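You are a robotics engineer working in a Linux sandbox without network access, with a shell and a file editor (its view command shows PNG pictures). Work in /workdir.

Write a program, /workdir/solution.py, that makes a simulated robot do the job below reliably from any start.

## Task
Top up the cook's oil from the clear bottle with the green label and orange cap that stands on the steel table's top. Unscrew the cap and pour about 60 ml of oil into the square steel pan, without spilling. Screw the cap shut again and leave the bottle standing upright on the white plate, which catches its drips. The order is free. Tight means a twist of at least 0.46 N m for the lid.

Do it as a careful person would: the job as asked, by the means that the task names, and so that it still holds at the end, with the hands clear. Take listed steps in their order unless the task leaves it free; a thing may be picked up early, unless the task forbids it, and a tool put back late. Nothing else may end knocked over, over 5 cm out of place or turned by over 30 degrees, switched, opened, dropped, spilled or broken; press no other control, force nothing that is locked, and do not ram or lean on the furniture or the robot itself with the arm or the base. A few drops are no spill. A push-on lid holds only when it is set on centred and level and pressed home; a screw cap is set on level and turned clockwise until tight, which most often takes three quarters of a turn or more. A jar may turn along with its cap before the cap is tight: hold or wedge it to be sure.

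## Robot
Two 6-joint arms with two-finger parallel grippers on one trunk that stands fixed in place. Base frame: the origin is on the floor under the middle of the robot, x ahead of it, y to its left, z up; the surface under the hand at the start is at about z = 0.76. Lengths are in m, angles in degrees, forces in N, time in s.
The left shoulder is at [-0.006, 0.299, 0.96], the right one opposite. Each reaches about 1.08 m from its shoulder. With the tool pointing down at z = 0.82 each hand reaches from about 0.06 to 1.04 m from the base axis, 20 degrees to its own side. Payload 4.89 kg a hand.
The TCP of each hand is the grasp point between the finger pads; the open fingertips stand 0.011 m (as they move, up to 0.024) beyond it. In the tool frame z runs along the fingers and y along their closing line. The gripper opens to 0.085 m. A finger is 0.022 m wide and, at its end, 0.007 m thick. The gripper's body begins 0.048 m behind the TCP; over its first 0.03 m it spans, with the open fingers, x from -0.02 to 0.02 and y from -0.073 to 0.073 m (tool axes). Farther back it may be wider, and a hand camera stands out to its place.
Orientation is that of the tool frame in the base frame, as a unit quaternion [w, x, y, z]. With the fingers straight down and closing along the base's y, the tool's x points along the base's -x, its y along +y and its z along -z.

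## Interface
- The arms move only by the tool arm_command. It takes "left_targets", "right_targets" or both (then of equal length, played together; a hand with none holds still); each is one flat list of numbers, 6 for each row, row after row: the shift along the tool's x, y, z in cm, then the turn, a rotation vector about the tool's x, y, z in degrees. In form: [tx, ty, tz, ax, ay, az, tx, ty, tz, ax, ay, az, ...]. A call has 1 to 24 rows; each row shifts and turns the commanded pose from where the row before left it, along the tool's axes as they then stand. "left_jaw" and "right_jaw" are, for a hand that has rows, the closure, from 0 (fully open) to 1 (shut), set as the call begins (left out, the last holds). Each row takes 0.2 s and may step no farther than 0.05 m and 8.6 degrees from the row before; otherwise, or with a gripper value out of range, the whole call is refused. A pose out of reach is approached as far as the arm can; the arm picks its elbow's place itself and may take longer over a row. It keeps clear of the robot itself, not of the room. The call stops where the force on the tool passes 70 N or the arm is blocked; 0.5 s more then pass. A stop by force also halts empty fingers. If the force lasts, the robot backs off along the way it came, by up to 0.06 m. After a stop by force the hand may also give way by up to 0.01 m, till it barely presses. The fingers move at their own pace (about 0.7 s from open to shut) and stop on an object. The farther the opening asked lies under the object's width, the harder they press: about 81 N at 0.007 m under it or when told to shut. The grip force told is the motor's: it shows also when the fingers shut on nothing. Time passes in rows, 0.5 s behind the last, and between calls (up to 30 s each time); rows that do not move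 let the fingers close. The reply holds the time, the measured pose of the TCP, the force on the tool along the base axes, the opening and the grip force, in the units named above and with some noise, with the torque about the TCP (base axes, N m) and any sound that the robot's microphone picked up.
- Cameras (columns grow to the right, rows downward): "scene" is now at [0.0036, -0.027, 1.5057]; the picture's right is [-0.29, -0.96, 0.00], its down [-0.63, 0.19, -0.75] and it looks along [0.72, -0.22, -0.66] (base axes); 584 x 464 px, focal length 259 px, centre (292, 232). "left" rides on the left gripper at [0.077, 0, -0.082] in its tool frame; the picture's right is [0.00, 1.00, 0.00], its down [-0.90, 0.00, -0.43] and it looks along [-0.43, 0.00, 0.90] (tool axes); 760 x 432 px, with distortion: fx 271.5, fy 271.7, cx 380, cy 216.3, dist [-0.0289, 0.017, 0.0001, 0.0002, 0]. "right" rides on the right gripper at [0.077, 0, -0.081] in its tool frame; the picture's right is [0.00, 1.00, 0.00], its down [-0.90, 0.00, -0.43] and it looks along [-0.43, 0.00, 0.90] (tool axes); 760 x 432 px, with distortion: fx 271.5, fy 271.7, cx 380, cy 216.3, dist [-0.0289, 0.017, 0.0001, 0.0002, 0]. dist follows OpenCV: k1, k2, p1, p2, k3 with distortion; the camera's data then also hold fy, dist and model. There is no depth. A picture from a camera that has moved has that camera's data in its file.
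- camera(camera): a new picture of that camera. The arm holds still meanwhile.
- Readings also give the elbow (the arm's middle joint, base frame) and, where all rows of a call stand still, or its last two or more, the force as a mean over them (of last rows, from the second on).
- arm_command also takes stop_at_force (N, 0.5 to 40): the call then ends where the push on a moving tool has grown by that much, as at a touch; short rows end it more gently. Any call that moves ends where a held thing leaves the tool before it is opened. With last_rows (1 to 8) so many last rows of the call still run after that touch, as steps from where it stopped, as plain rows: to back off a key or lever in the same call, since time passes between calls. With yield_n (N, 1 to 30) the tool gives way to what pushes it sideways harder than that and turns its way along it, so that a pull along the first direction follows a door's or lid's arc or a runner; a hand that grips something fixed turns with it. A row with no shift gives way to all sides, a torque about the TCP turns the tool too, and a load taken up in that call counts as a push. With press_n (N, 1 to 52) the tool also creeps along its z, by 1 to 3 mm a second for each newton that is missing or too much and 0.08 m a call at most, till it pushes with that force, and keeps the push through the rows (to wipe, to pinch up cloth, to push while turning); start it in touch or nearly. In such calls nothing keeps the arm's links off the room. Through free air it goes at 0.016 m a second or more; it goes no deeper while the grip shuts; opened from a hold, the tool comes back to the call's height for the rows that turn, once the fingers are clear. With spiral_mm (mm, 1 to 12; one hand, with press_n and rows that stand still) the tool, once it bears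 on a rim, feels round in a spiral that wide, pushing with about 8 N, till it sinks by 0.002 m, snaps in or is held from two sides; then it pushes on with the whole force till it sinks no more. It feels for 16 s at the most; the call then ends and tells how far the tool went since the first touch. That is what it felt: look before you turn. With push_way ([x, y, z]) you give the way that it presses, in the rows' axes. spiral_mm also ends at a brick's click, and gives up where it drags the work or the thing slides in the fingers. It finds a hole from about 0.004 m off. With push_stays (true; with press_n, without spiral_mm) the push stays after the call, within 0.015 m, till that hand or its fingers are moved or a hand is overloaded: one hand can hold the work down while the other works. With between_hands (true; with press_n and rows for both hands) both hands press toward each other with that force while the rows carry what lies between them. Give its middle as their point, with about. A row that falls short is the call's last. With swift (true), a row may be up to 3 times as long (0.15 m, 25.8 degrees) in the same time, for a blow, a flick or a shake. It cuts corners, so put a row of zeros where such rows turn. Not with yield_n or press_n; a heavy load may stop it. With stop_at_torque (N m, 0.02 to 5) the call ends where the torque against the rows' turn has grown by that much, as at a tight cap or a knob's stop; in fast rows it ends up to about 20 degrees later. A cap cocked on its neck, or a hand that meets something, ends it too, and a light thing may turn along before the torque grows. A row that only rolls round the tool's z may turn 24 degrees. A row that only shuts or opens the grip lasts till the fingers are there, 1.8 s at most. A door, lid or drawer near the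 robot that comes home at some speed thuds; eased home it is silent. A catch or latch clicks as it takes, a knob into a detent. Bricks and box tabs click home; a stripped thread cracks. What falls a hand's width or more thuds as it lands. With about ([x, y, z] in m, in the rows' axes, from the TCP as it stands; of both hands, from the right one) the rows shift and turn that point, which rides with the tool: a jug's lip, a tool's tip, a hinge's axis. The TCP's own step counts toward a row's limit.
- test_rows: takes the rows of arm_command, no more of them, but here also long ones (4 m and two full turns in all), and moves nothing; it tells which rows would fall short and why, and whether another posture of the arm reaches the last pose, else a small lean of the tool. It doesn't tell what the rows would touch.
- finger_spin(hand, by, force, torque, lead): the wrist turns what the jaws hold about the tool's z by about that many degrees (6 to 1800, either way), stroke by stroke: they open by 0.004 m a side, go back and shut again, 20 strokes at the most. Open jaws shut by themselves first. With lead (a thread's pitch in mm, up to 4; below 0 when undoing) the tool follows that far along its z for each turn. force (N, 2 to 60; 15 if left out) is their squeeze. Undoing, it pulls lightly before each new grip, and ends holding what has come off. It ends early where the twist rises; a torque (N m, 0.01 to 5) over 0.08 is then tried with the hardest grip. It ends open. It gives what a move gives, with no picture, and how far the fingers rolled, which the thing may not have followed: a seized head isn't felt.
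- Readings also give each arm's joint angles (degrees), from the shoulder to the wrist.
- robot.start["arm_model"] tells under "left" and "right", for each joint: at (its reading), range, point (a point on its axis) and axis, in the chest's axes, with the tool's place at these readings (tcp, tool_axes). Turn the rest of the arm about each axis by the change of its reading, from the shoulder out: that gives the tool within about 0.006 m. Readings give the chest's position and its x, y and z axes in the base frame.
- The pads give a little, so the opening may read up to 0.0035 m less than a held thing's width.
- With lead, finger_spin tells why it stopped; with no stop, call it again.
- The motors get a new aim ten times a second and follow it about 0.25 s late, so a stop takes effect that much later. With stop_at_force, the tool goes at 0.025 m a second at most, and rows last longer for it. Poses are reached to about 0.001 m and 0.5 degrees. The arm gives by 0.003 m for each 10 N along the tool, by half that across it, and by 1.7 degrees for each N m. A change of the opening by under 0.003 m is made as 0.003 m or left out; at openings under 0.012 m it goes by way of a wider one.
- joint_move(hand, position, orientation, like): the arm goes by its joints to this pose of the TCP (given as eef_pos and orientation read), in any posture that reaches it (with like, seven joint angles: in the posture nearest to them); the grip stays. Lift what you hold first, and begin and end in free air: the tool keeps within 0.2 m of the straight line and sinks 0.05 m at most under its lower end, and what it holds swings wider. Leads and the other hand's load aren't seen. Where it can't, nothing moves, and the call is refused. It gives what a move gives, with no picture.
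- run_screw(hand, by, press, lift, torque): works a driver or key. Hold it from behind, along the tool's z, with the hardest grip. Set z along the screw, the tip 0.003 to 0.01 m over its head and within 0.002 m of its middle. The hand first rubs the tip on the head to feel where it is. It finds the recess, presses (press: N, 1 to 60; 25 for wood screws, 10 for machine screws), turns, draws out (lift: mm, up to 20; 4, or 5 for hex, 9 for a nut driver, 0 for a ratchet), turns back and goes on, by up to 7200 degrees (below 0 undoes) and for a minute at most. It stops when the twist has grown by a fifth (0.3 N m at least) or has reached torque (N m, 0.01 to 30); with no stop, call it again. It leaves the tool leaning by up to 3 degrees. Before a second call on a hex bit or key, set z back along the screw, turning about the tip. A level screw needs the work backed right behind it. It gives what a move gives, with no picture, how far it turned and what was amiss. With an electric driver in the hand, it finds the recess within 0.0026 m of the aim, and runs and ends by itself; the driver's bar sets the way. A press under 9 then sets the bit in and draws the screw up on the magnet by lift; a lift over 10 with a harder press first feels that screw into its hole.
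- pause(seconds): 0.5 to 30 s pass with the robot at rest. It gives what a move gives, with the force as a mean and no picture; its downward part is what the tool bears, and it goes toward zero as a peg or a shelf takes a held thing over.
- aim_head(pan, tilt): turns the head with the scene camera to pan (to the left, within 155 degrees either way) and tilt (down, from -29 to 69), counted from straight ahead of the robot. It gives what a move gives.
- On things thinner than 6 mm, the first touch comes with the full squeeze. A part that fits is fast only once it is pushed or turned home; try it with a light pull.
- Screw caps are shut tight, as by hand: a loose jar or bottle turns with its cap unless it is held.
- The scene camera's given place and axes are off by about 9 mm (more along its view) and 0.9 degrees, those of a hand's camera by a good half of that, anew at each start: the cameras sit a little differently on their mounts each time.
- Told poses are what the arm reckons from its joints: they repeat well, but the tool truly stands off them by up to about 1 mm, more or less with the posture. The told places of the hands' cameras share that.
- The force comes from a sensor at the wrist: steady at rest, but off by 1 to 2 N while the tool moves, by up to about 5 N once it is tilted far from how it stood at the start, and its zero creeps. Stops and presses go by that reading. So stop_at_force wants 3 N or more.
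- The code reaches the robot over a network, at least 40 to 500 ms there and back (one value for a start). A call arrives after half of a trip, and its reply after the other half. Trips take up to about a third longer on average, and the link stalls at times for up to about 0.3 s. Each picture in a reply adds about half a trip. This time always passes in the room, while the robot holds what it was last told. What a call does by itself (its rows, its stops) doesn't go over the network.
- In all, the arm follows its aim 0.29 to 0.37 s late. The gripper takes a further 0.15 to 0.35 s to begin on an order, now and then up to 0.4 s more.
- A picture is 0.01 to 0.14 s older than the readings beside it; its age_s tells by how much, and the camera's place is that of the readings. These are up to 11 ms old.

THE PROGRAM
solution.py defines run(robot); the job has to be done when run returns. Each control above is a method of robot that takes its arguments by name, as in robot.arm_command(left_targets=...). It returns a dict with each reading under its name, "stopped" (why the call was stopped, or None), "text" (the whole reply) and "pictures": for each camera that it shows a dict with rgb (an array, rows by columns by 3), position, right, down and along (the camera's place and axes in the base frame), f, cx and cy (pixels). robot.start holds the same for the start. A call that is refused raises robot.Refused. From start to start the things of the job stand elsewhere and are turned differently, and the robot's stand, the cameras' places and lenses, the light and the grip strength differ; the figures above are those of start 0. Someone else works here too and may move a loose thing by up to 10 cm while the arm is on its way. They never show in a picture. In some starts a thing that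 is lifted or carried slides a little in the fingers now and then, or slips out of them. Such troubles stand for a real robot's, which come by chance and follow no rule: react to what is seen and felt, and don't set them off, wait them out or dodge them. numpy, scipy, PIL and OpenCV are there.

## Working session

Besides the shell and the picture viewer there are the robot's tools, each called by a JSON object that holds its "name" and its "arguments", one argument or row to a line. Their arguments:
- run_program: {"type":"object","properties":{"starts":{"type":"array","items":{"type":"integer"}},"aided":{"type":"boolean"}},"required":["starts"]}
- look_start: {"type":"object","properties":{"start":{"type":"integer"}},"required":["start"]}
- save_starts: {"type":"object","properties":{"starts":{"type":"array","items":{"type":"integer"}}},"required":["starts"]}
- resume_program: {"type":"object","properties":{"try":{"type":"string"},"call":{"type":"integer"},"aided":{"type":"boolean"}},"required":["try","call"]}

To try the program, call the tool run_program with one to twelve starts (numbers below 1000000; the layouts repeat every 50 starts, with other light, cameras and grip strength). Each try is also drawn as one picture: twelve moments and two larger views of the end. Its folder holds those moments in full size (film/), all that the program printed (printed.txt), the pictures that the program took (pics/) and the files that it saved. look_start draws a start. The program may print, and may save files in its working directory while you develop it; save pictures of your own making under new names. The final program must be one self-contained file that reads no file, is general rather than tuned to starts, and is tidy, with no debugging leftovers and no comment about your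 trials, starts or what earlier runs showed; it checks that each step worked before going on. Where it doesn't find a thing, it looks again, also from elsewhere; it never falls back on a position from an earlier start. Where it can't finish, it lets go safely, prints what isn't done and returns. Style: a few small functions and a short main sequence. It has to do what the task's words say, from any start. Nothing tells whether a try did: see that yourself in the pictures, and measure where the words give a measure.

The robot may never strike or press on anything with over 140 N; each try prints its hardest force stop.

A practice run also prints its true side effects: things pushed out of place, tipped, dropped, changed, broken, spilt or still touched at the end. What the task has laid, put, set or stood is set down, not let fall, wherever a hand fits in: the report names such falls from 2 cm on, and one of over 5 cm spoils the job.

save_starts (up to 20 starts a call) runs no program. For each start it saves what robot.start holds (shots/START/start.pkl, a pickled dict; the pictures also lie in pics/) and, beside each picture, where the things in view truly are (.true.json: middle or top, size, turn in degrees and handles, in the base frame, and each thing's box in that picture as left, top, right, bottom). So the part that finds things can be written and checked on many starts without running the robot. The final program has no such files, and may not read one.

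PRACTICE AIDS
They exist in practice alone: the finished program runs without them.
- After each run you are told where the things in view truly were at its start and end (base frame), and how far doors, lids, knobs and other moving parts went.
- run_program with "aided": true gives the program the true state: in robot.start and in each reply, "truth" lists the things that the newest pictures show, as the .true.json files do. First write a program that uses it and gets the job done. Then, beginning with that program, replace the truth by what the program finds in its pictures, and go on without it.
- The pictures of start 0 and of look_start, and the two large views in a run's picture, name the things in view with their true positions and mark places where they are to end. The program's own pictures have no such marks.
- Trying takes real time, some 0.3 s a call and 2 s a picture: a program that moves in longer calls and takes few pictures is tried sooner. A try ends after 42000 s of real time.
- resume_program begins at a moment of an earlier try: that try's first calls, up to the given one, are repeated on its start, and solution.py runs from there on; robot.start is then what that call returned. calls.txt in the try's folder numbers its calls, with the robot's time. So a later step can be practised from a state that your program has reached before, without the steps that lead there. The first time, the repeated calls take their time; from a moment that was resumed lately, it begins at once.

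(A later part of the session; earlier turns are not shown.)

```bash
cd /workdir; cat src/c_arm.py src/d_job.py
```

```text
# ---------------------------------------------------------------- moving

def tool(azimuth, pitch=90.0, camera_up=False):
    """Tool axes for fingers that point that way and that far down, closing horizontally."""
    spin = Rotation.from_euler("ZYZ", [azimuth, 90 + pitch, 180 * camera_up], degrees=True)
    return spin.as_matrix()


def at(place, height):
    return np.array([place[0], place[1], TABLE + height])


class Rig:
    """The robot with its newest readings."""

    def __init__(self, robot):
        self.robot, self.now = robot, robot.start
        self.left, self.right = Arm(self, "left"), Arm(self, "right")

    def call(self, control, **arguments):
        self.now = getattr(self.robot, control)(**arguments)
        return self.now

    def look(self, camera):
        return View(self.robot.camera(camera=camera)["pictures"][camera])


class Arm:
    """One arm: its kinematics and its moves."""

    FLIPPED = np.array([0, 40, 0, 100, 50, -85, 0.0])   # wrist over a level hand

    def __init__(self, rig, name):
        self.rig, self.name, self.side = rig, name, 1 if name == "left" else -1
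        model, chest = rig.now["arm_model"][name], np.array(rig.now["chest position"])
        self.home, self.limits = np.array(model["at"]), np.array(model["range"])
        self.points, self.axes = np.array(model["point"]) + chest, np.array(model["axis"])
        self.tip, self.tip_axes = np.array(model["tcp"]) + chest, np.array(model["tool_axes"]).T
        self.base = self.points[0, :2]

    def read(self, what):
        return np.array(self.rig.now[f"{self.name}_{what}"])

    def pose(self):
        return self.read("eef_pos"), Rotation.from_quat(np.roll(self.read("orientation"), -1)).as_matrix()

    def look(self):
        return self.rig.look(self.name)

    def bearing(self, place):
        return np.degrees(np.arctan2(*(place[:2] - self.base)[::-1]))

    def solve(self, position, axes, joints):
        """Joint angles near the given ones for that pose, with room to spare; or None."""
        for _ in range(40):
            turns = Rotation.from_rotvec(self.axes * np.radians(joints - self.home)[:, None]).as_matrix()
            spin, shift, points, ways = np.eye(3), np.zeros(3), [], []
            for point, axis, turn in zip(self.points, self.axes, turns):
                points.append(spin @ point + shift)
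                ways.append(spin @ axis)
                spin, shift = spin @ turn, shift + spin @ (point - turn @ point)
            tip = spin @ self.tip + shift
            error = np.r_[position - tip, Rotation.from_matrix(axes @ (spin @ self.tip_axes).T).as_rotvec()]
            if np.abs(error).max() < 0.001:
                return joints if 14 < joints[3] < 150 and 20 < abs(joints[5]) < 160 else None
            jacobian = np.hstack([np.cross(ways, tip - points), ways]).T
            step = jacobian.T @ np.linalg.solve(jacobian @ jacobian.T + 1e-4 * np.eye(6), error)
            joints = np.clip(joints + np.degrees(step) * min(1, 0.4 / np.abs(step).max()), *self.limits.T)
        return None

    def reaches(self, positions, axes, flipped=False):
        return all(self.solve(p, axes, self.FLIPPED if flipped else self.home) is not None for p in positions)

    def follow(self, poses, step=0.04, turn=8.0, **options):
        """Go through the poses in straight lines; tell why it stopped short, if it did."""
        rows, (here, facing) = [], self.pose()
        for position, axes in poses:
            swing = Rotation.from_matrix(facing.T @ axes).as_rotvec()
            count = int(max(np.linalg.norm(position - here) / step, np.degrees(np.linalg.norm(swing)) / turn)) + 1
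            for k in range(count):
                now = facing @ Rotation.from_rotvec(swing * k / count).as_matrix()
                rows.append(np.r_[now.T @ (position - here) * 100, np.degrees(swing)] / count)
            here, facing = position, axes
        for part in np.array_split(rows, (len(rows) + 23) // 24):
            reply = self.rig.call("arm_command", **{f"{self.name}_targets": part.ravel().tolist()}, **options)
            if reply["stopped"]:
                return reply["stopped"]
        return "it fell short" if np.linalg.norm(self.pose()[0] - here) > 0.008 else None

    def move(self, position=None, axes=None, **options):
        here, facing = self.pose()
        return self.follow([(here if position is None else position, facing if axes is None else axes)], **options)

    def go(self, position=None, axes=None, **options):
        """A move that has to arrive."""
        stopped = self.move(position, axes, **options)
        if stopped:
            raise Trouble(f"the {self.name} arm stopped: {stopped}")

    def travel(self, poses, **options):
        stopped = self.follow(poses, **options)
        if stopped:
            raise Trouble(f"the {self.name} arm stopped: {stopped}")

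    def shift(self, by, **options):
        self.go(self.pose()[0] + by, **options)

    def swing(self, position, axes, flipped):
        """Go by the joints, into the one or the other posture of the wrist."""
        joints = self.solve(position, axes, self.FLIPPED if flipped else self.home)
        like = self.FLIPPED if flipped else self.home
        self.rig.call("joint_move", hand=self.name, position=position.tolist(),
                      orientation=np.roll(Rotation.from_matrix(axes).as_quat(), 1).tolist(),
                      like=(like if joints is None else joints).tolist())

    def jaw(self, closure):
        """Set the fingers and return their opening."""
        self.rig.call("arm_command", **{f"{self.name}_targets": [0.0] * 18, f"{self.name}_jaw": closure})
        return self.read("gripper_width")

    def weigh(self, seconds=0.5):
        """The downward force on the hand."""
        self.rig.call("pause", seconds=seconds)
        return -self.read("mean force")[2]

    def park(self):
        """Up and out of the other arm's way, fingers down."""
        here = self.pose()[0]
        place = np.array([0.45, 0.3 * self.side, TABLE + 0.5])
        if here[2] < TABLE + 0.4:
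            self.move(here + (TABLE + 0.42 - here[2]) * UP + 0.04 * np.r_[self.base - here[:2], 0])
        if self.read("joint angles")[5] < 0:
            self.swing(place, tool(0), flipped=False)
        else:
            self.go(place, tool(0))


# ---------------------------------------------------------------- planning

CAP_HOLD = 0.268            # where the fingers meet the cap
BODY_HOLD = 0.125           # and the body
POUR_HEIGHT = 0.19          # of the hand that pours


class Scene:
    """Where the things are and where the table is free."""

    def __init__(self, rig):
        self.rig = rig
        self.survey([View(picture) for picture in rig.now["pictures"].values()])

    def survey(self, views):
        for x, y, pitch in ((0.42, 0.2, 75), (0.5, 0.2, 58), (0.3, 0.3, 90), (0.65, 0.35, 70)):
            for arm in (self.rig.left, self.rig.right):
                arm.go(np.array([x, y * arm.side, TABLE + 0.51]), tool(0, pitch))
                views.append(arm.look())
            if len(views) > 5:
                self.bottle, self.pan, self.plate = find_bottle(views), find(pan_score, views), find(plate_score, views)
                if not any(thing is None for thing in (self.bottle, self.pan, self.plate)):
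                    self.clearance = clearance_map(views, self.bottle)
                    return
        raise Trouble("the bottle, the pan and the plate were not all found")

    def survey_anew(self):
        self.rig.left.park()
        self.rig.right.park()
        self.survey([self.rig.look("scene"), self.rig.left.look(), self.rig.right.look()])

    def room(self, places):
        """The free radius round these places."""
        rows, columns = np.moveaxis(np.round((places - [MAP_X[0, 0], MAP_Y[0, 0]]) / CELL).astype(int), -1, 0)
        return self.clearance[np.clip(rows, 0, MAP_X.shape[0] - 1), np.clip(columns, 0, MAP_X.shape[1] - 1)]

    def route(self, arm, start, goal):
        """A corner on the best way for the bottle, and how high to carry it."""
        corners = np.dstack([MAP_X, MAP_Y])[::5, ::5].reshape(-1, 1, 2)
        reach = max(np.linalg.norm(start - arm.base), np.linalg.norm(goal - arm.base), 0.7)
        corners = corners[np.linalg.norm(corners[:, 0] - arm.base, axis=1) < reach]
        share = np.linspace(0, 1, 25)[:, None]
        ways = np.concatenate([start + share * (corners - start), corners + share * (goal - corners)], axis=1)
        steps = np.linalg.norm(np.gradient(ways, axis=1), axis=2)
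        from_pan = np.linalg.norm(ways - self.pan, axis=2) - PAN_RADIUS
        room = np.where(np.linalg.norm(ways - self.plate, axis=2) < 0.12, 0.06, self.room(ways))
        cost = steps * (1 + 100 * np.maximum(0.08 - room, 0) + 1000 * np.maximum(0.075 - from_pan, 0))
        best = cost.sum(axis=1).argmin()
        lift = 0.13 if from_pan[best].min() < 0.06 else 0.08 if room[best].min() < 0.05 else 0.04
        return corners[best, 0], lift


def choose_work_spot(scene, holder, capper):
    """A free place between pan and plate that both hands reach, and the holder's heading there."""
    places = np.dstack([MAP_X, MAP_Y])[::4, ::4].reshape(-1, 2)
    from_middle = np.linalg.norm(places - (scene.pan + scene.plate) / 2, axis=1)
    room = np.minimum.reduce([scene.room(places), np.linalg.norm(places - scene.plate, axis=1) - PLATE_RADIUS,
                              np.linalg.norm(places - scene.pan, axis=1) - PAN_RADIUS - 0.03])
    fit = (room > 0.06) & (from_middle < 0.35) & (np.linalg.norm(places - capper.base, axis=1) < 0.78)
    cost = from_middle - 4 * np.minimum(room, 0.11)
    for spot in places[fit][np.argsort(cost[fit])]:
        if not capper.reaches([at(spot, CAP_HOLD + 0.12)], tool(capper.bearing(spot))):
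            continue
        for heading in -holder.side * np.array([45, 60, 30, 75]):
            axes = tool(heading, 0, True)
            back = at(spot, BODY_HOLD) - 0.14 * axes[:, 2]
            if holder.reaches([at(spot, BODY_HOLD), back, back + 0.3 * UP], axes, flipped=True):
                return spot, heading
    raise Trouble("there is no free place that both hands reach")


# ---------------------------------------------------------------- carrying the bottle by its cap

def cap_grasp(arm, place, pitch):
    axes = tool(arm.bearing(place), pitch)
    return at(place, CAP_HOLD) - 0.013 * axes[2, 2] ** 2 * axes[:, 2], axes


def choose_carrier(rig, start, goal):
    """The arm that reaches the cap at both places with the steepest hand, and that pitch."""
    arms = sorted((rig.left, rig.right), key=lambda arm: max(np.linalg.norm(p - arm.base) for p in (start, goal)))
    for pitch in (90, 70, 55, 40, 30, 20):
        for arm in arms:
            grasps = [cap_grasp(arm, place, pitch) for place in (start, goal)]
            if all(arm.reaches([tip, tip + 0.08 * UP, tip - 0.1 * axes[:, 2]], axes) for tip, axes in grasps):
                return arm, pitch
    raise Trouble("the bottle is out of reach")


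def cap_near(view, place):
    return next((cap for cap in find_caps(view) if np.linalg.norm(cap - place) < 0.15), None)


def sight_cap(arm, place, pitch):
    """The cap's place, or None. A steep hand looks from two sides, so that the camera's offset drops out."""
    tip, axes = cap_grasp(arm, place, pitch)
    seen = []
    for rolls in ((0,), (-90,), (0, 90)) if pitch > 60 else ((0,),):
        arm.travel([(tip - 0.075 * axes[:, 2], axes @ about_up(roll)) for roll in rolls])
        seen.append(cap_near(arm.look(), place))
        if seen[-1] is None or np.linalg.norm(seen[-1] - place) > 0.025:
            break
    arm.go(axes=axes)
    print("sight", *seen)
    return np.mean(seen[1:], axis=0) if len(seen) == 3 and seen[-1] is not None and np.ptp(seen, axis=0).max() < 0.025 else seen[-1]


def grip_cap(arm, scene, pitch):
    """Look at the cap from near and close the hand on it; tell whether that worked."""
    tip, axes = cap_grasp(arm, scene.bottle, pitch)
    arm.go(tip - 0.1 * axes[:, 2] + 0.08 * (np.cos(np.radians(pitch)) * -axes[:, 2] + UP * (pitch < 60)), axes)
    for look in (lambda: cap_near(arm.look(), scene.bottle), lambda: sight_cap(arm, scene.bottle, pitch)):
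        seen = look()
        if seen is None:
            arm.shift(-0.05 * axes[:, 2])
            scene.survey_anew()
            return False
        moved, scene.bottle = np.linalg.norm(seen - scene.bottle), seen
        if moved > 0.02:
            return False
    tip, axes = cap_grasp(arm, scene.bottle, pitch)
    arm.go(tip - 0.05 * axes[:, 2], axes, step=0.02)
    if not arm.move(tip, step=0.005, stop_at_force=5) and 0.031 < arm.jaw(1.0) < 0.041:
        return True
    arm.jaw(0.0)
    arm.shift(-0.08 * axes[:, 2])
    return False


def take_by_cap(rig, scene, goal):
    """Close a hand on the cap; return that arm and its pitch."""
    for _ in range(6):
        arm, pitch = choose_carrier(rig, scene.bottle, goal)
        (rig.left if arm is rig.right else rig.right).park()
        if grip_cap(arm, scene, pitch):
            return arm, pitch
    raise Trouble("the cap could not be grasped")


def set_down(arm, height):
    """Lower the bottle till it is borne, as it should be with the hand at that height."""
    x, y, _ = arm.pose()[0]
    stopped = arm.move(np.array([x, y, height - 0.015]), step=0.003, stop_at_force=4)
    print("set down", arm.pose()[0][2] - height, stopped)
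    if not stopped:
        raise Trouble("nothing bears the bottle")


def carry(rig, scene, goal, floor=0.0):
    arm, pitch = take_by_cap(rig, scene, goal)
    corner, lift = scene.route(arm, scene.bottle, goal)
    arm.shift(lift * UP, step=0.015)
    print("weight", arm.weigh(), "lift", lift, arm.name, pitch)
    arm.look()
    grasps = [cap_grasp(arm, place, pitch) for place in (corner, goal)]
    arm.travel([(tip + lift * UP, axes) for tip, axes in grasps], step=0.02, turn=4)
    arm.look()
    set_down(arm, grasps[1][0][2] + floor)
    arm.jaw(0.0)
    arm.shift(-0.08 * grasps[1][1][:, 2], step=0.02)
    arm.look()
    scene.bottle = goal


# ---------------------------------------------------------------- the cap

def hold_bottle(scene, holder, capper, heading):
    """The capper turns the bottle's flat sides to the holder, which then takes the body."""
    axes = tool(heading, 0, True)
    back = at(scene.bottle, BODY_HOLD) - 0.14 * axes[:, 2]
    capper.park()
    holder.park()
    holder.swing(back + 0.3 * UP, axes, flipped=True)
    holder.go(back, step=0.025)
    if not any(grip_cap(capper, scene, 90) for _ in range(3)):
        raise Trouble("the cap could not be grasped")
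    tip = capper.pose()[0]
    holder.go(at(scene.bottle, BODY_HOLD) - 0.14 * axes[:, 2], axes)
    for _ in range(4):
        turn = bottle_turn(holder.look(), scene.bottle)
        print("turn", turn, heading)
        if turn is None:
            raise Trouble("the label was not seen")
        off = (heading - turn + 45) % 90 - 45
        if abs(off) < 2.5:
            break
        capper.go(tip, about_up(off) @ capper.pose()[1], turn=4)
    holder.go(at(scene.bottle, BODY_HOLD) - 0.07 * axes[:, 2], axes, step=0.02)
    holder.look()
    holder.go(at(scene.bottle, BODY_HOLD), axes, step=0.005, stop_at_force=8)
    grip_body(holder)


def grip_body(holder):
    """Close on the thin bottle by steps, only as hard as it needs."""
    for closure in (0.12, 0.16, 0.2, 0.24):
        width = holder.jaw(closure)
        print("body", closure, width, holder.read("grip_force"))
        if holder.read("grip_force") > 24:
            return


def sight_ring(capper, seat):
    """Where the neck's ring shows from a little over and beside the cap's seat."""
    tip, axes = seat
    capper.go(tip + 0.05 * UP - 0.025 * axes[:, 0], axes, step=0.02)
    return find_ring(capper.look(), tip[:2])


def unscrew(capper):
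    for _ in range(3):
        reply = capper.rig.call("finger_spin", hand=capper.name, by=-720, force=40, torque=1.5, lead=-3)
        print("unscrew", reply["stopped"], reply["fingers rolled"])
        if "come off" in (reply["stopped"] or ""):
            seat = capper.pose()
            capper.shift(0.05 * UP, step=0.01)
            return seat, sight_ring(capper, seat)
    raise Trouble("the cap did not come off")


def screw_on(capper, seat, ring):
    tip, axes = seat
    capper.go(tip + 0.07 * UP, tool(capper.bearing(tip)))
    capper.go(tip + 0.07 * UP, axes)
    now = sight_ring(capper, seat)
    print("ring", ring, now)
    tip = tip + np.r_[now - ring, 0]
    capper.travel([(tip + 0.04 * UP, axes), (tip + 0.015 * UP, axes)], step=0.02)
    print("seat", capper.move(tip - 0.012 * UP, step=0.002, stop_at_force=4), capper.pose()[0] - tip)
    reply = capper.rig.call("finger_spin", hand=capper.name, by=900, force=30, torque=0.7, lead=3)
    print("screw", reply["stopped"], reply["fingers rolled"], capper.pose()[0] - tip)
    capper.jaw(0.0)
    capper.shift(0.07 * UP)
    capper.look()
```

```bash
cd /workdir; cat src/e_pour.py src/f_main.py src/z_dev.py; for f in x_table.py x_flow.py src/x_table.py src/x_flow.py; do [ -f $f ] && echo "== $f" && cat $f; done; echo == g3; cat g3.py; echo == g4; cat g4.py; echo == dev; cat dev.py
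```

```text
# ---------------------------------------------------------------- pouring

def oil_level(view, tip, axes):
    """How high the oil stands over the hand in the leaning bottle, from its edge on the near wall."""
    height, across = np.meshgrid(np.arange(0.142, 0.205, 0.001), np.arange(-0.024, 0.024, 0.0001), indexing="ij")
    half = np.interp(height, *PROFILE)
    wall = np.dstack([height - BODY_HOLD, across, -half * (1 - (across / half) ** 4) ** 0.25]) @ axes.T
    red, _, blue = cv2.split(view.sample(view.rgb.astype(np.float32), tip + wall))
    amber = np.clip((red - blue) / (red + blue + 10), 0, 1)
    levels = np.arange(-0.02, 0.04, 0.0001)
    count, total = (np.convolve(np.histogram(wall[..., 2], levels, weights=w)[0], np.ones(12), "same")
                    for w in (None, amber))
    mean = total / np.maximum(count, 1)
    step = np.where(np.minimum(np.roll(count, 6), np.roll(count, -6)) > 200, np.roll(mean, 6) - np.roll(mean, -6), 0)
    return levels[step.argmax()]


def oil_volume(level, axes):
    """The ml that the bottle holds under that level."""
    height, y, z = np.meshgrid(np.arange(0.001, MOUTH, 0.002), *2 * [np.arange(-0.039, 0.04, 0.002)], indexing="ij")
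    inside = y ** 4 + z ** 4 < np.interp(height, *PROFILE) ** 4
    depth = level - np.column_stack([height[inside] - BODY_HOLD, y[inside], z[inside]]) @ axes[2]
    return np.clip(depth / 0.002 + 0.5, 0, 1).sum() * 0.008


def lip(tilt):
    """How far ahead of the hand and over it the bottle's lip is."""
    return (complex(MOUTH_RADIUS, MOUTH - BODY_HOLD) * np.exp(-1j * np.radians(tilt))).real, \
           (complex(MOUTH_RADIUS, MOUTH - BODY_HOLD) * np.exp(-1j * np.radians(tilt))).imag


def pour_pose(holder, pan, heading, tilt):
    """The hand's pose with the bottle leaning that far toward the pan."""
    level = tool(heading, 0, True)
    toward = holder.side * level[:, 1]
    axes = Rotation.from_rotvec(np.radians(tilt) * np.cross(UP, toward)).as_matrix() @ level
    return at(pan, POUR_HEIGHT) - (lip(tilt)[0] + 0.012 if tilt else 0.2) * toward, axes


def meter(holder, pose):
    def gauge():
        level = oil_level(holder.look(), *holder.pose())
        volume = oil_volume(level, holder.pose()[1])
        print(f"gauge tilt {np.degrees(np.arccos(holder.pose()[1][2, 0])):.2f} level {level * 1000:.1f} lip {lip(tilt)[1] * 1000:.1f} ml {volume:.0f}")
        return level, volume

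    tilt = 50
    holder.travel([pose(45), pose(tilt)], step=0.01, turn=4)
    while True:
        holder.weigh()
        level, full = gauge()
        if lip(tilt)[1] - level < 0.007:
            break
        tilt += min(8, (lip(tilt)[1] - level - 0.005) / 0.0026)
        holder.go(*pose(tilt), turn=3)
    safe, poured, felt, flow = tilt, 0, 0, 0
    while poured + 1.0 * flow < 60 and felt < 0.6 and tilt < safe + 12:
        if flow < 3:
            tilt += 0.8
            holder.go(*pose(tilt))
        first = holder.weigh()
        loss = first - holder.weigh()
        felt += loss * (loss > 0.03)
        flow = loss / 0.009 / 1.05
        poured = full - gauge()[1]
        print(f"flow {flow:.1f} felt {felt / 0.009:.0f} poured {poured:.0f}")
    holder.go(*pose(safe - 8))
    for tilt in (safe - 8, safe - 16, safe):
        holder.go(*pose(tilt), turn=3)
        holder.weigh(1.0)
        poured = full - gauge()[1]
    print("POURED", poured)
    holder.travel([pose(45), pose(0)], step=0.01, turn=4)


def pour(scene, holder, capper):
    spot, level = holder.pose()
    eye = scene.pan + 0.17 * (capper.base - scene.pan) / np.linalg.norm(capper.base - scene.pan)
    capper.go(axes=tool(capper.bearing(eye)))
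    capper.go(at(eye, 0.42), tool(capper.bearing(eye), 70))
    pan = find(pan_score, [capper.look()], scene.pan)
    scene.pan = pan
    pan = dev_pan(pan, spot, holder)
    for heading in -holder.side * np.array([30, 20, 45, 10, 60, 0]):
        if all(holder.reaches([p], a, True) for p, a in (pour_pose(holder, pan, heading, t) for t in (0, 85))):
            break
    print("pan", pan, heading)
    holder.look()
    upright = pour_pose(holder, pan, heading, 0)
    holder.shift((POUR_HEIGHT - BODY_HOLD) * UP, step=0.015)
    corner = at(scene.route(holder, spot[:2], upright[0][:2])[0], POUR_HEIGHT)
    holder.travel([(corner, level), upright], step=0.02, turn=4)
    holder.look()
    meter(holder, lambda tilt: pour_pose(holder, pan, heading, tilt))
    holder.look()
    holder.travel([(corner, level), (at(spot, POUR_HEIGHT), level)], step=0.02, turn=4)
    set_down(holder, spot[2])
    holder.look()
    holder.jaw(0.0)
    holder.go(spot, level)
    grip_body(holder)
    holder.look()


# ---------------------------------------------------------------- the job

def run(robot):
    rig = Rig(robot)
    scene = Scene(rig)
    holder, capper = (rig.right, rig.left) if scene.plate[1] < scene.pan[1] else (rig.left, rig.right)
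    spot, heading = choose_work_spot(scene, holder, capper)
    print("scene", scene.bottle, scene.pan, scene.plate, spot, heading)
    carry(rig, scene, spot)
    hold_bottle(scene, holder, capper, heading)
    seat, ring = unscrew(capper)
    pour(scene, holder, capper)
    screw_on(capper, seat, ring)
    holder.jaw(0.0)
    holder.shift(-0.14 * holder.pose()[1][:, 2], step=0.02)
    capper.park()
    holder.park()
    views = []
    for arm in (holder, capper):
        arm.go(np.array([scene.plate[0] - 0.2, 0.25 * arm.side, TABLE + 0.5]), tool(0, 80))
        views.append(arm.look())
    scene.plate = find(plate_score, views, scene.plate)
    print("plate", scene.plate)
    carry(rig, scene, scene.plate, PLATE_FLOOR)
    rig.left.park()
    rig.right.park()


import pickle as _pk, sys as _sys, traceback as _tb
np.set_printoptions(precision=4, suppress=True, linewidth=170)
_shots, _log = [], open('log.txt', 'w')
_real_run = run
def print(*a):
    _log.write(' '.join(map(str, a)) + '\n'); _log.flush()
def dev_pan(pan, spot, holder): return pan
class _Spy:
    def __init__(s, r): s.r, s.start, s.Refused, s.now, s.n = r, r.start, r.Refused, r.start, 0; s.seen = {}
    def __getattr__(s, name):
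        def f(**k):
            r = getattr(s.r, name)(**k); s.n += 1
            fr, who = _sys._getframe(1), []
            while fr and len(who) < 7:
                if fr.f_code.co_name not in ('call', 'look', 'follow', 'move', 'go', 'shift', 'travel', '<listcomp>', '<lambda>', '<genexpr>'): who.append(fr.f_code.co_name)
                if fr.f_code.co_name == 'run': break
                fr = fr.f_back
            who = '<'.join(who[:3])
            if name == 'camera':
                c = k['camera']; p = dict(r['pictures'][c]); p['rgb'] = cv2.imencode('.png', p['rgb'])[1]
                T = [t for t in r.get('truth', []) if t['name'] in ('vegetable oil bottle', 'square steel pan', 'used plate') or t['name'] == 'lid' and t['size'][0] < 0.05]
                _shots.append((who, c, p, T, {a: b for a, b in s.now.items() if a not in ('pictures', 'truth', 'text', 'arm_model')}, s.n))
                print(f"  #{s.n} cam {c} {who} [{len(_shots)-1}]", *[(t['name'][-6:], t['centre'], t.get('yaw'), t.get('tilt')) for t in T])
            else:
                s.now = r; h = k.get('hand') or ('left' if 'left_targets' in k else 'right' if 'right_targets' in k else None)
                odd = [l for l in r['text'].split('\n') if not l.startswith(('t:', 'left_', 'right_', 'left joints allow', 'right joints allow', 'chest', 'head pan', 'stopped'))]
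                if h: print(f"  #{s.n} {r['t']} {name[:3]} {h[0]} {who}", r[h + '_eef_pos'], 'F', r[h + '_force'], 'w', r[h + '_gripper_width'], r[h + '_grip_force'], (r['stopped'] or '')[:110], odd or '')
                else: print(f"  #{s.n} {r['t']} {name} {who}", r.get('left_mean force'), r.get('right_mean force'), odd or '')
            for t in r.get('truth', []):
                if t['name'] in ('square steel pan', 'used plate'):
                    o = s.seen.setdefault(t['name'], t['centre'])
                    if np.linalg.norm(np.subtract(o, t['centre'])) > 0.004: print('  MOVED', t['name'], o, t['centre']); s.seen[t['name']] = t['centre']
            return r
        return f
def run(robot):
    try:
        _real_run(_Spy(robot))
    except Exception:
        print(_tb.format_exc()); _sys.stdout.write('FAILED ' + _tb.format_exc()[-200:])
    finally:
        _pk.dump(_shots, open('shots.pkl', 'wb'))
== x_table.py
def dev_pan(pan, spot, holder): return spot[:2]
== x_flow.py
def dev_pan(pan, spot, holder): return spot[:2]
def meter(holder, pose):
    rec = []
    def T(): return np.degrees(np.arccos(holder.pose()[1][2, 0]))
    def note(k, v=0): rec.append((k, holder.rig.now['t'], T(), v, len(_shots) - 1))
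    def gauge():
        level = oil_level(holder.look(), *holder.pose()); note('level', level); return level
    def go(t, **k): note('from'); holder.go(*pose(t), **k); note('to', t)
    holder.travel([pose(45), pose(50)], step=0.01, turn=4)
    for t in (50, 58, 66, 66):
        go(t, turn=3); holder.weigh(1.5); level = gauge()
    volume = oil_volume(level, holder.pose()[1])
    tilt = 77.5 + (900 - volume) / 50
    for step, hold in ((0, 8), (1, 8), (1, 8), (1, 20), (0, 20), (1.5, 20), (2.5, 4), (0, 4), (0, 12), (0.7, 12)):
        tilt += step
        go(tilt - 6, turn=3); go(tilt, turn=2)
        for k in range(hold):
            note('force', holder.weigh())
            if k in (0, 2, 5, 11, 19): gauge()
        go(66, turn=4); holder.weigh(1.5); gauge()
    _pk.dump(rec, open('rec.pkl', 'wb'))
    holder.travel([pose(45), pose(0)], step=0.01, turn=4)
    raise Trouble('done')
== g3
from dev import *
from mont import mont
exec(open('final.py').read())
def pose(now,h): return np.array(now[h+'_eef_pos']),Rotation.from_quat(np.roll(now[h+'_orientation'],-1)).as_matrix()
def near_wall(height, across):
    half = np.interp(height, *PROFILE)
    depth = half * np.maximum(1 - np.abs(across / half) ** SQUARENESS, 0) ** (1 / SQUARENESS)
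    return np.dstack([height - BODY_HOLD, across, -depth])
def label_ray(view, tip, axes, dbg=None):
    height, across = np.meshgrid(LABEL_TOP + np.arange(-0.022, 0.018, 0.0002), np.arange(-0.015, 0.015, 0.0005), indexing="ij")
    wall = tip + near_wall(height, across) @ axes.T
    im=view.sample(view.rgb.astype(np.float32), wall)
    red, green, _ = cv2.split(im)
    greenness = cv2.GaussianBlur((green - red) / (green + red + 20), (0, 0), 3).mean(axis=1)
    j=np.gradient(greenness).argmin()
    if dbg is not None:
        o=bgr(np.clip(im*2,0,255).astype(np.uint8)); o[j,::4]=(0,0,255); dbg.append(o[::-1])
    return (wall[j,30]-view.position)@axes, (view.position-tip)@axes, np.gradient(greenness).min()
def oil_level(view, tip, axes):
    height, across = np.meshgrid(np.arange(0.142, 0.205, 0.001), np.arange(-0.026, 0.026, 0.0001), indexing="ij")
    wall = near_wall(height, across) @ axes.T
    red, _, blue = cv2.split(view.sample(view.rgb.astype(np.float32), tip + wall))
    amber = np.clip((red - blue) / (red + blue + 10), 0, 1)
    levels = np.arange(-0.02, 0.03, 0.00005); best=(0,0,0)
    for slope in np.linspace(-0.03,0.03,9):
        count, total = (np.convolve(np.histogram(wall[..., 2]+slope*(height-0.173), levels, weights=w)[0], np.ones(20), "same") for w in (None, amber))
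        mean = total / np.maximum(count, 1)
        step = np.where(np.minimum(np.roll(count, 10), np.roll(count, -10)) > 400, np.roll(mean, 10) - np.roll(mean, -10), 0)
        best=max(best,(step.max(),levels[step.argmax()],slope))
    return best
height, y, z = np.meshgrid(np.arange(0.001, MOUTH, 0.002), *2 * [np.arange(-0.039, 0.04, 0.002)], indexing="ij")
inside = np.abs(y) ** 3.2 + np.abs(z) ** 3.2 < np.interp(height, *PROFILE) ** 3.2
PT=np.column_stack([height[inside] - BODY_HOLD, y[inside], z[inside]])
def vol(level,axes): return np.clip((level-PT@axes[2]) / 0.002 + 0.5, 0, 1).sum() * 0.008
def calib(L,h,D=None):
    H=[x for x in L if x[0].startswith('hold_bottle')]; hand=[x for x in L if x[0].startswith('pour') and x[1]==h][0]
    tip,ax=pose(hand[4],h); out=[]
    rays=[label_ray(View(x[2]),tip,ax,D) for x in (H[-2],H[-1],hand)]
    for a,b in ((0,2),(1,2),(0,1)):
        (r1,c1,_),(r2,c2,_)=rays[a],rays[b]
        t=np.linalg.solve(np.array([r1[[0,2]],-r2[[0,2]]]).T,(c2-c1)[[0,2]]); out.append((c1+t[0]*r1)-[LABEL_TOP-BODY_HOLD,0,-HALF_WIDTH])
    return np.array(out)*[1,0,1],[r[2] for r in rays]
if __name__=='__main__':
    D=[]
    for f,v in (('r11/5',204),('r11/10',255),('r11/3',285),('r10/0',66),('r10/1',68),('r10/3',73),('r10/5',56),('r10/8',83)):
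        L=loadshots(f'data/{f}.pkl'); h='left' if f[4:] in ('5','8') else 'right'
        off,q=calib(L,h,D); print(f,v,np.round(off[:,[0,2]]*1000,1).tolist(),np.round(q,3))
        G=[(View(x[2]),*pose(x[4],h)) for x in L if x[0].startswith('gauge')]; G=[g for g in G if g[2][2,0]<0.29]
        if len(G)>20: G=G[:9:3]+G[-2:]
        for o in (0*off[0],off[0]):
            R=[oil_level(v_,t+a@o,a) for v_,t,a in G]; print('   ',*[f'{vol(r[1],g[2]):.0f}' for r,g in zip(R,G)],'min step %.2f'%min(r[0] for r in R))
        print('   ',*[f'{np.degrees(np.arccos(g[2][2,0])):.0f} ' for g in G])
    mont(D,'v/m.png',24,1)
== g4
from g3 import *
import os
if not os.path.exists('data/lv.pkl'):
    out=[]
    for f,v in (('r11/5',204),('r11/10',255),('r11/3',285),('r10/0',66),('r10/1',68),('r10/3',73),('r10/5',56),('r10/8',83)):
        L=loadshots(f'data/{f}.pkl'); h='left' if f[4:] in ('5','8') else 'right'
        off,q=calib(L,h); o=off[0]*[0,0,1]
        G=[(View(x[2]),*pose(x[4],h)) for x in L if x[0].startswith('gauge')]
        out.append((f,v,np.array([(np.degrees(np.arccos(a[2,0])),*oil_level(v_,t+a@o,a)) for v_,t,a in G])))
    pickle.dump(out,open('data/lv.pkl','wb'))
out=pickle.load(open('data/lv.pkl','rb'))
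pre={'r11/5':(1,2,3,4,8,12),'r11/10':(1,2,3,4,8,12),'r11/3':(4,8),'r10/0':(1,2,3,4,5,6,7),'r10/1':(1,2,3,4,5,6,7,8,9),'r10/3':(4,5,6),'r10/5':(1,2,3,4,5,6,7,8),'r10/8':(1,2,3,4,5,6,7,8,9)}
post={'r11/5':(-2,-1),'r11/10':(-2,-1),'r11/3':(-2,),'r10/0':(-1,-2,-3),'r10/1':(-1,-2,-3),'r10/3':(-1,),'r10/5':(-1,-2,-3),'r10/8':(-1,-2,-3)}
height, y, z = np.meshgrid(np.arange(0.001, MOUTH, 0.002), *2 * [np.arange(-0.043, 0.044, 0.002)], indexing="ij")
for name,ins in (('real',np.abs(y)**3.2+np.abs(z)**3.2<np.interp(height,*PROFILE)**3.2),('box',(np.maximum(abs(y),abs(z))<0.036)&(height<0.24)),('cyl',(np.hypot(y,z)<0.0405)&(height<0.25)),('lin',None)):
    print(name)
    for f,v,R in out:
        if ins is None: V=17.6*1000*R[:,2]
        else:
            V=np.array([np.clip((l-(height[ins]-BODY_HOLD)*np.cos(np.radians(t))-y[ins]*np.sin(np.radians(t)))/0.002+0.5,0,1).sum()*0.008 for t,_,l,_ in R])
        ref=np.mean([V[i] for i in pre[f] if R[i,0]>73])
        print('  ',f,v,'pre',*[f'{R[i,0]:.0f}:{V[i]-ref:.0f}' for i in pre[f]],' post',*[f'{R[i,0]:.0f}:{ref-V[i]-v:.0f}' for i in post[f]])
== dev
import numpy as np,cv2,pickle,json,glob
np.set_printoptions(precision=4,suppress=True,linewidth=170)
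def loadshots(f):
    L=pickle.load(open(f,'rb'))
    for r in L: r[2]['rgb']=cv2.imdecode(r[2]['rgb'],1)
    return L
def start(s): return pickle.load(open(f'/workdir/shots/{s}/start.pkl','rb'))
def truth(s):
    T={}
    for c in ['scene','left','right']:
        for t in json.load(open(f'/workdir/shots/{s}/pics/000_{c}.true.json'))['things']: T.setdefault(t['name'],t)
    return {k:np.array(T[n]['centre']+[T[n]['yaw']]) for k,n in (('bottle','vegetable oil bottle'),('pan','square steel pan'),('plate','used plate'))}
def bgr(a): return np.ascontiguousarray(a[...,::-1])
```

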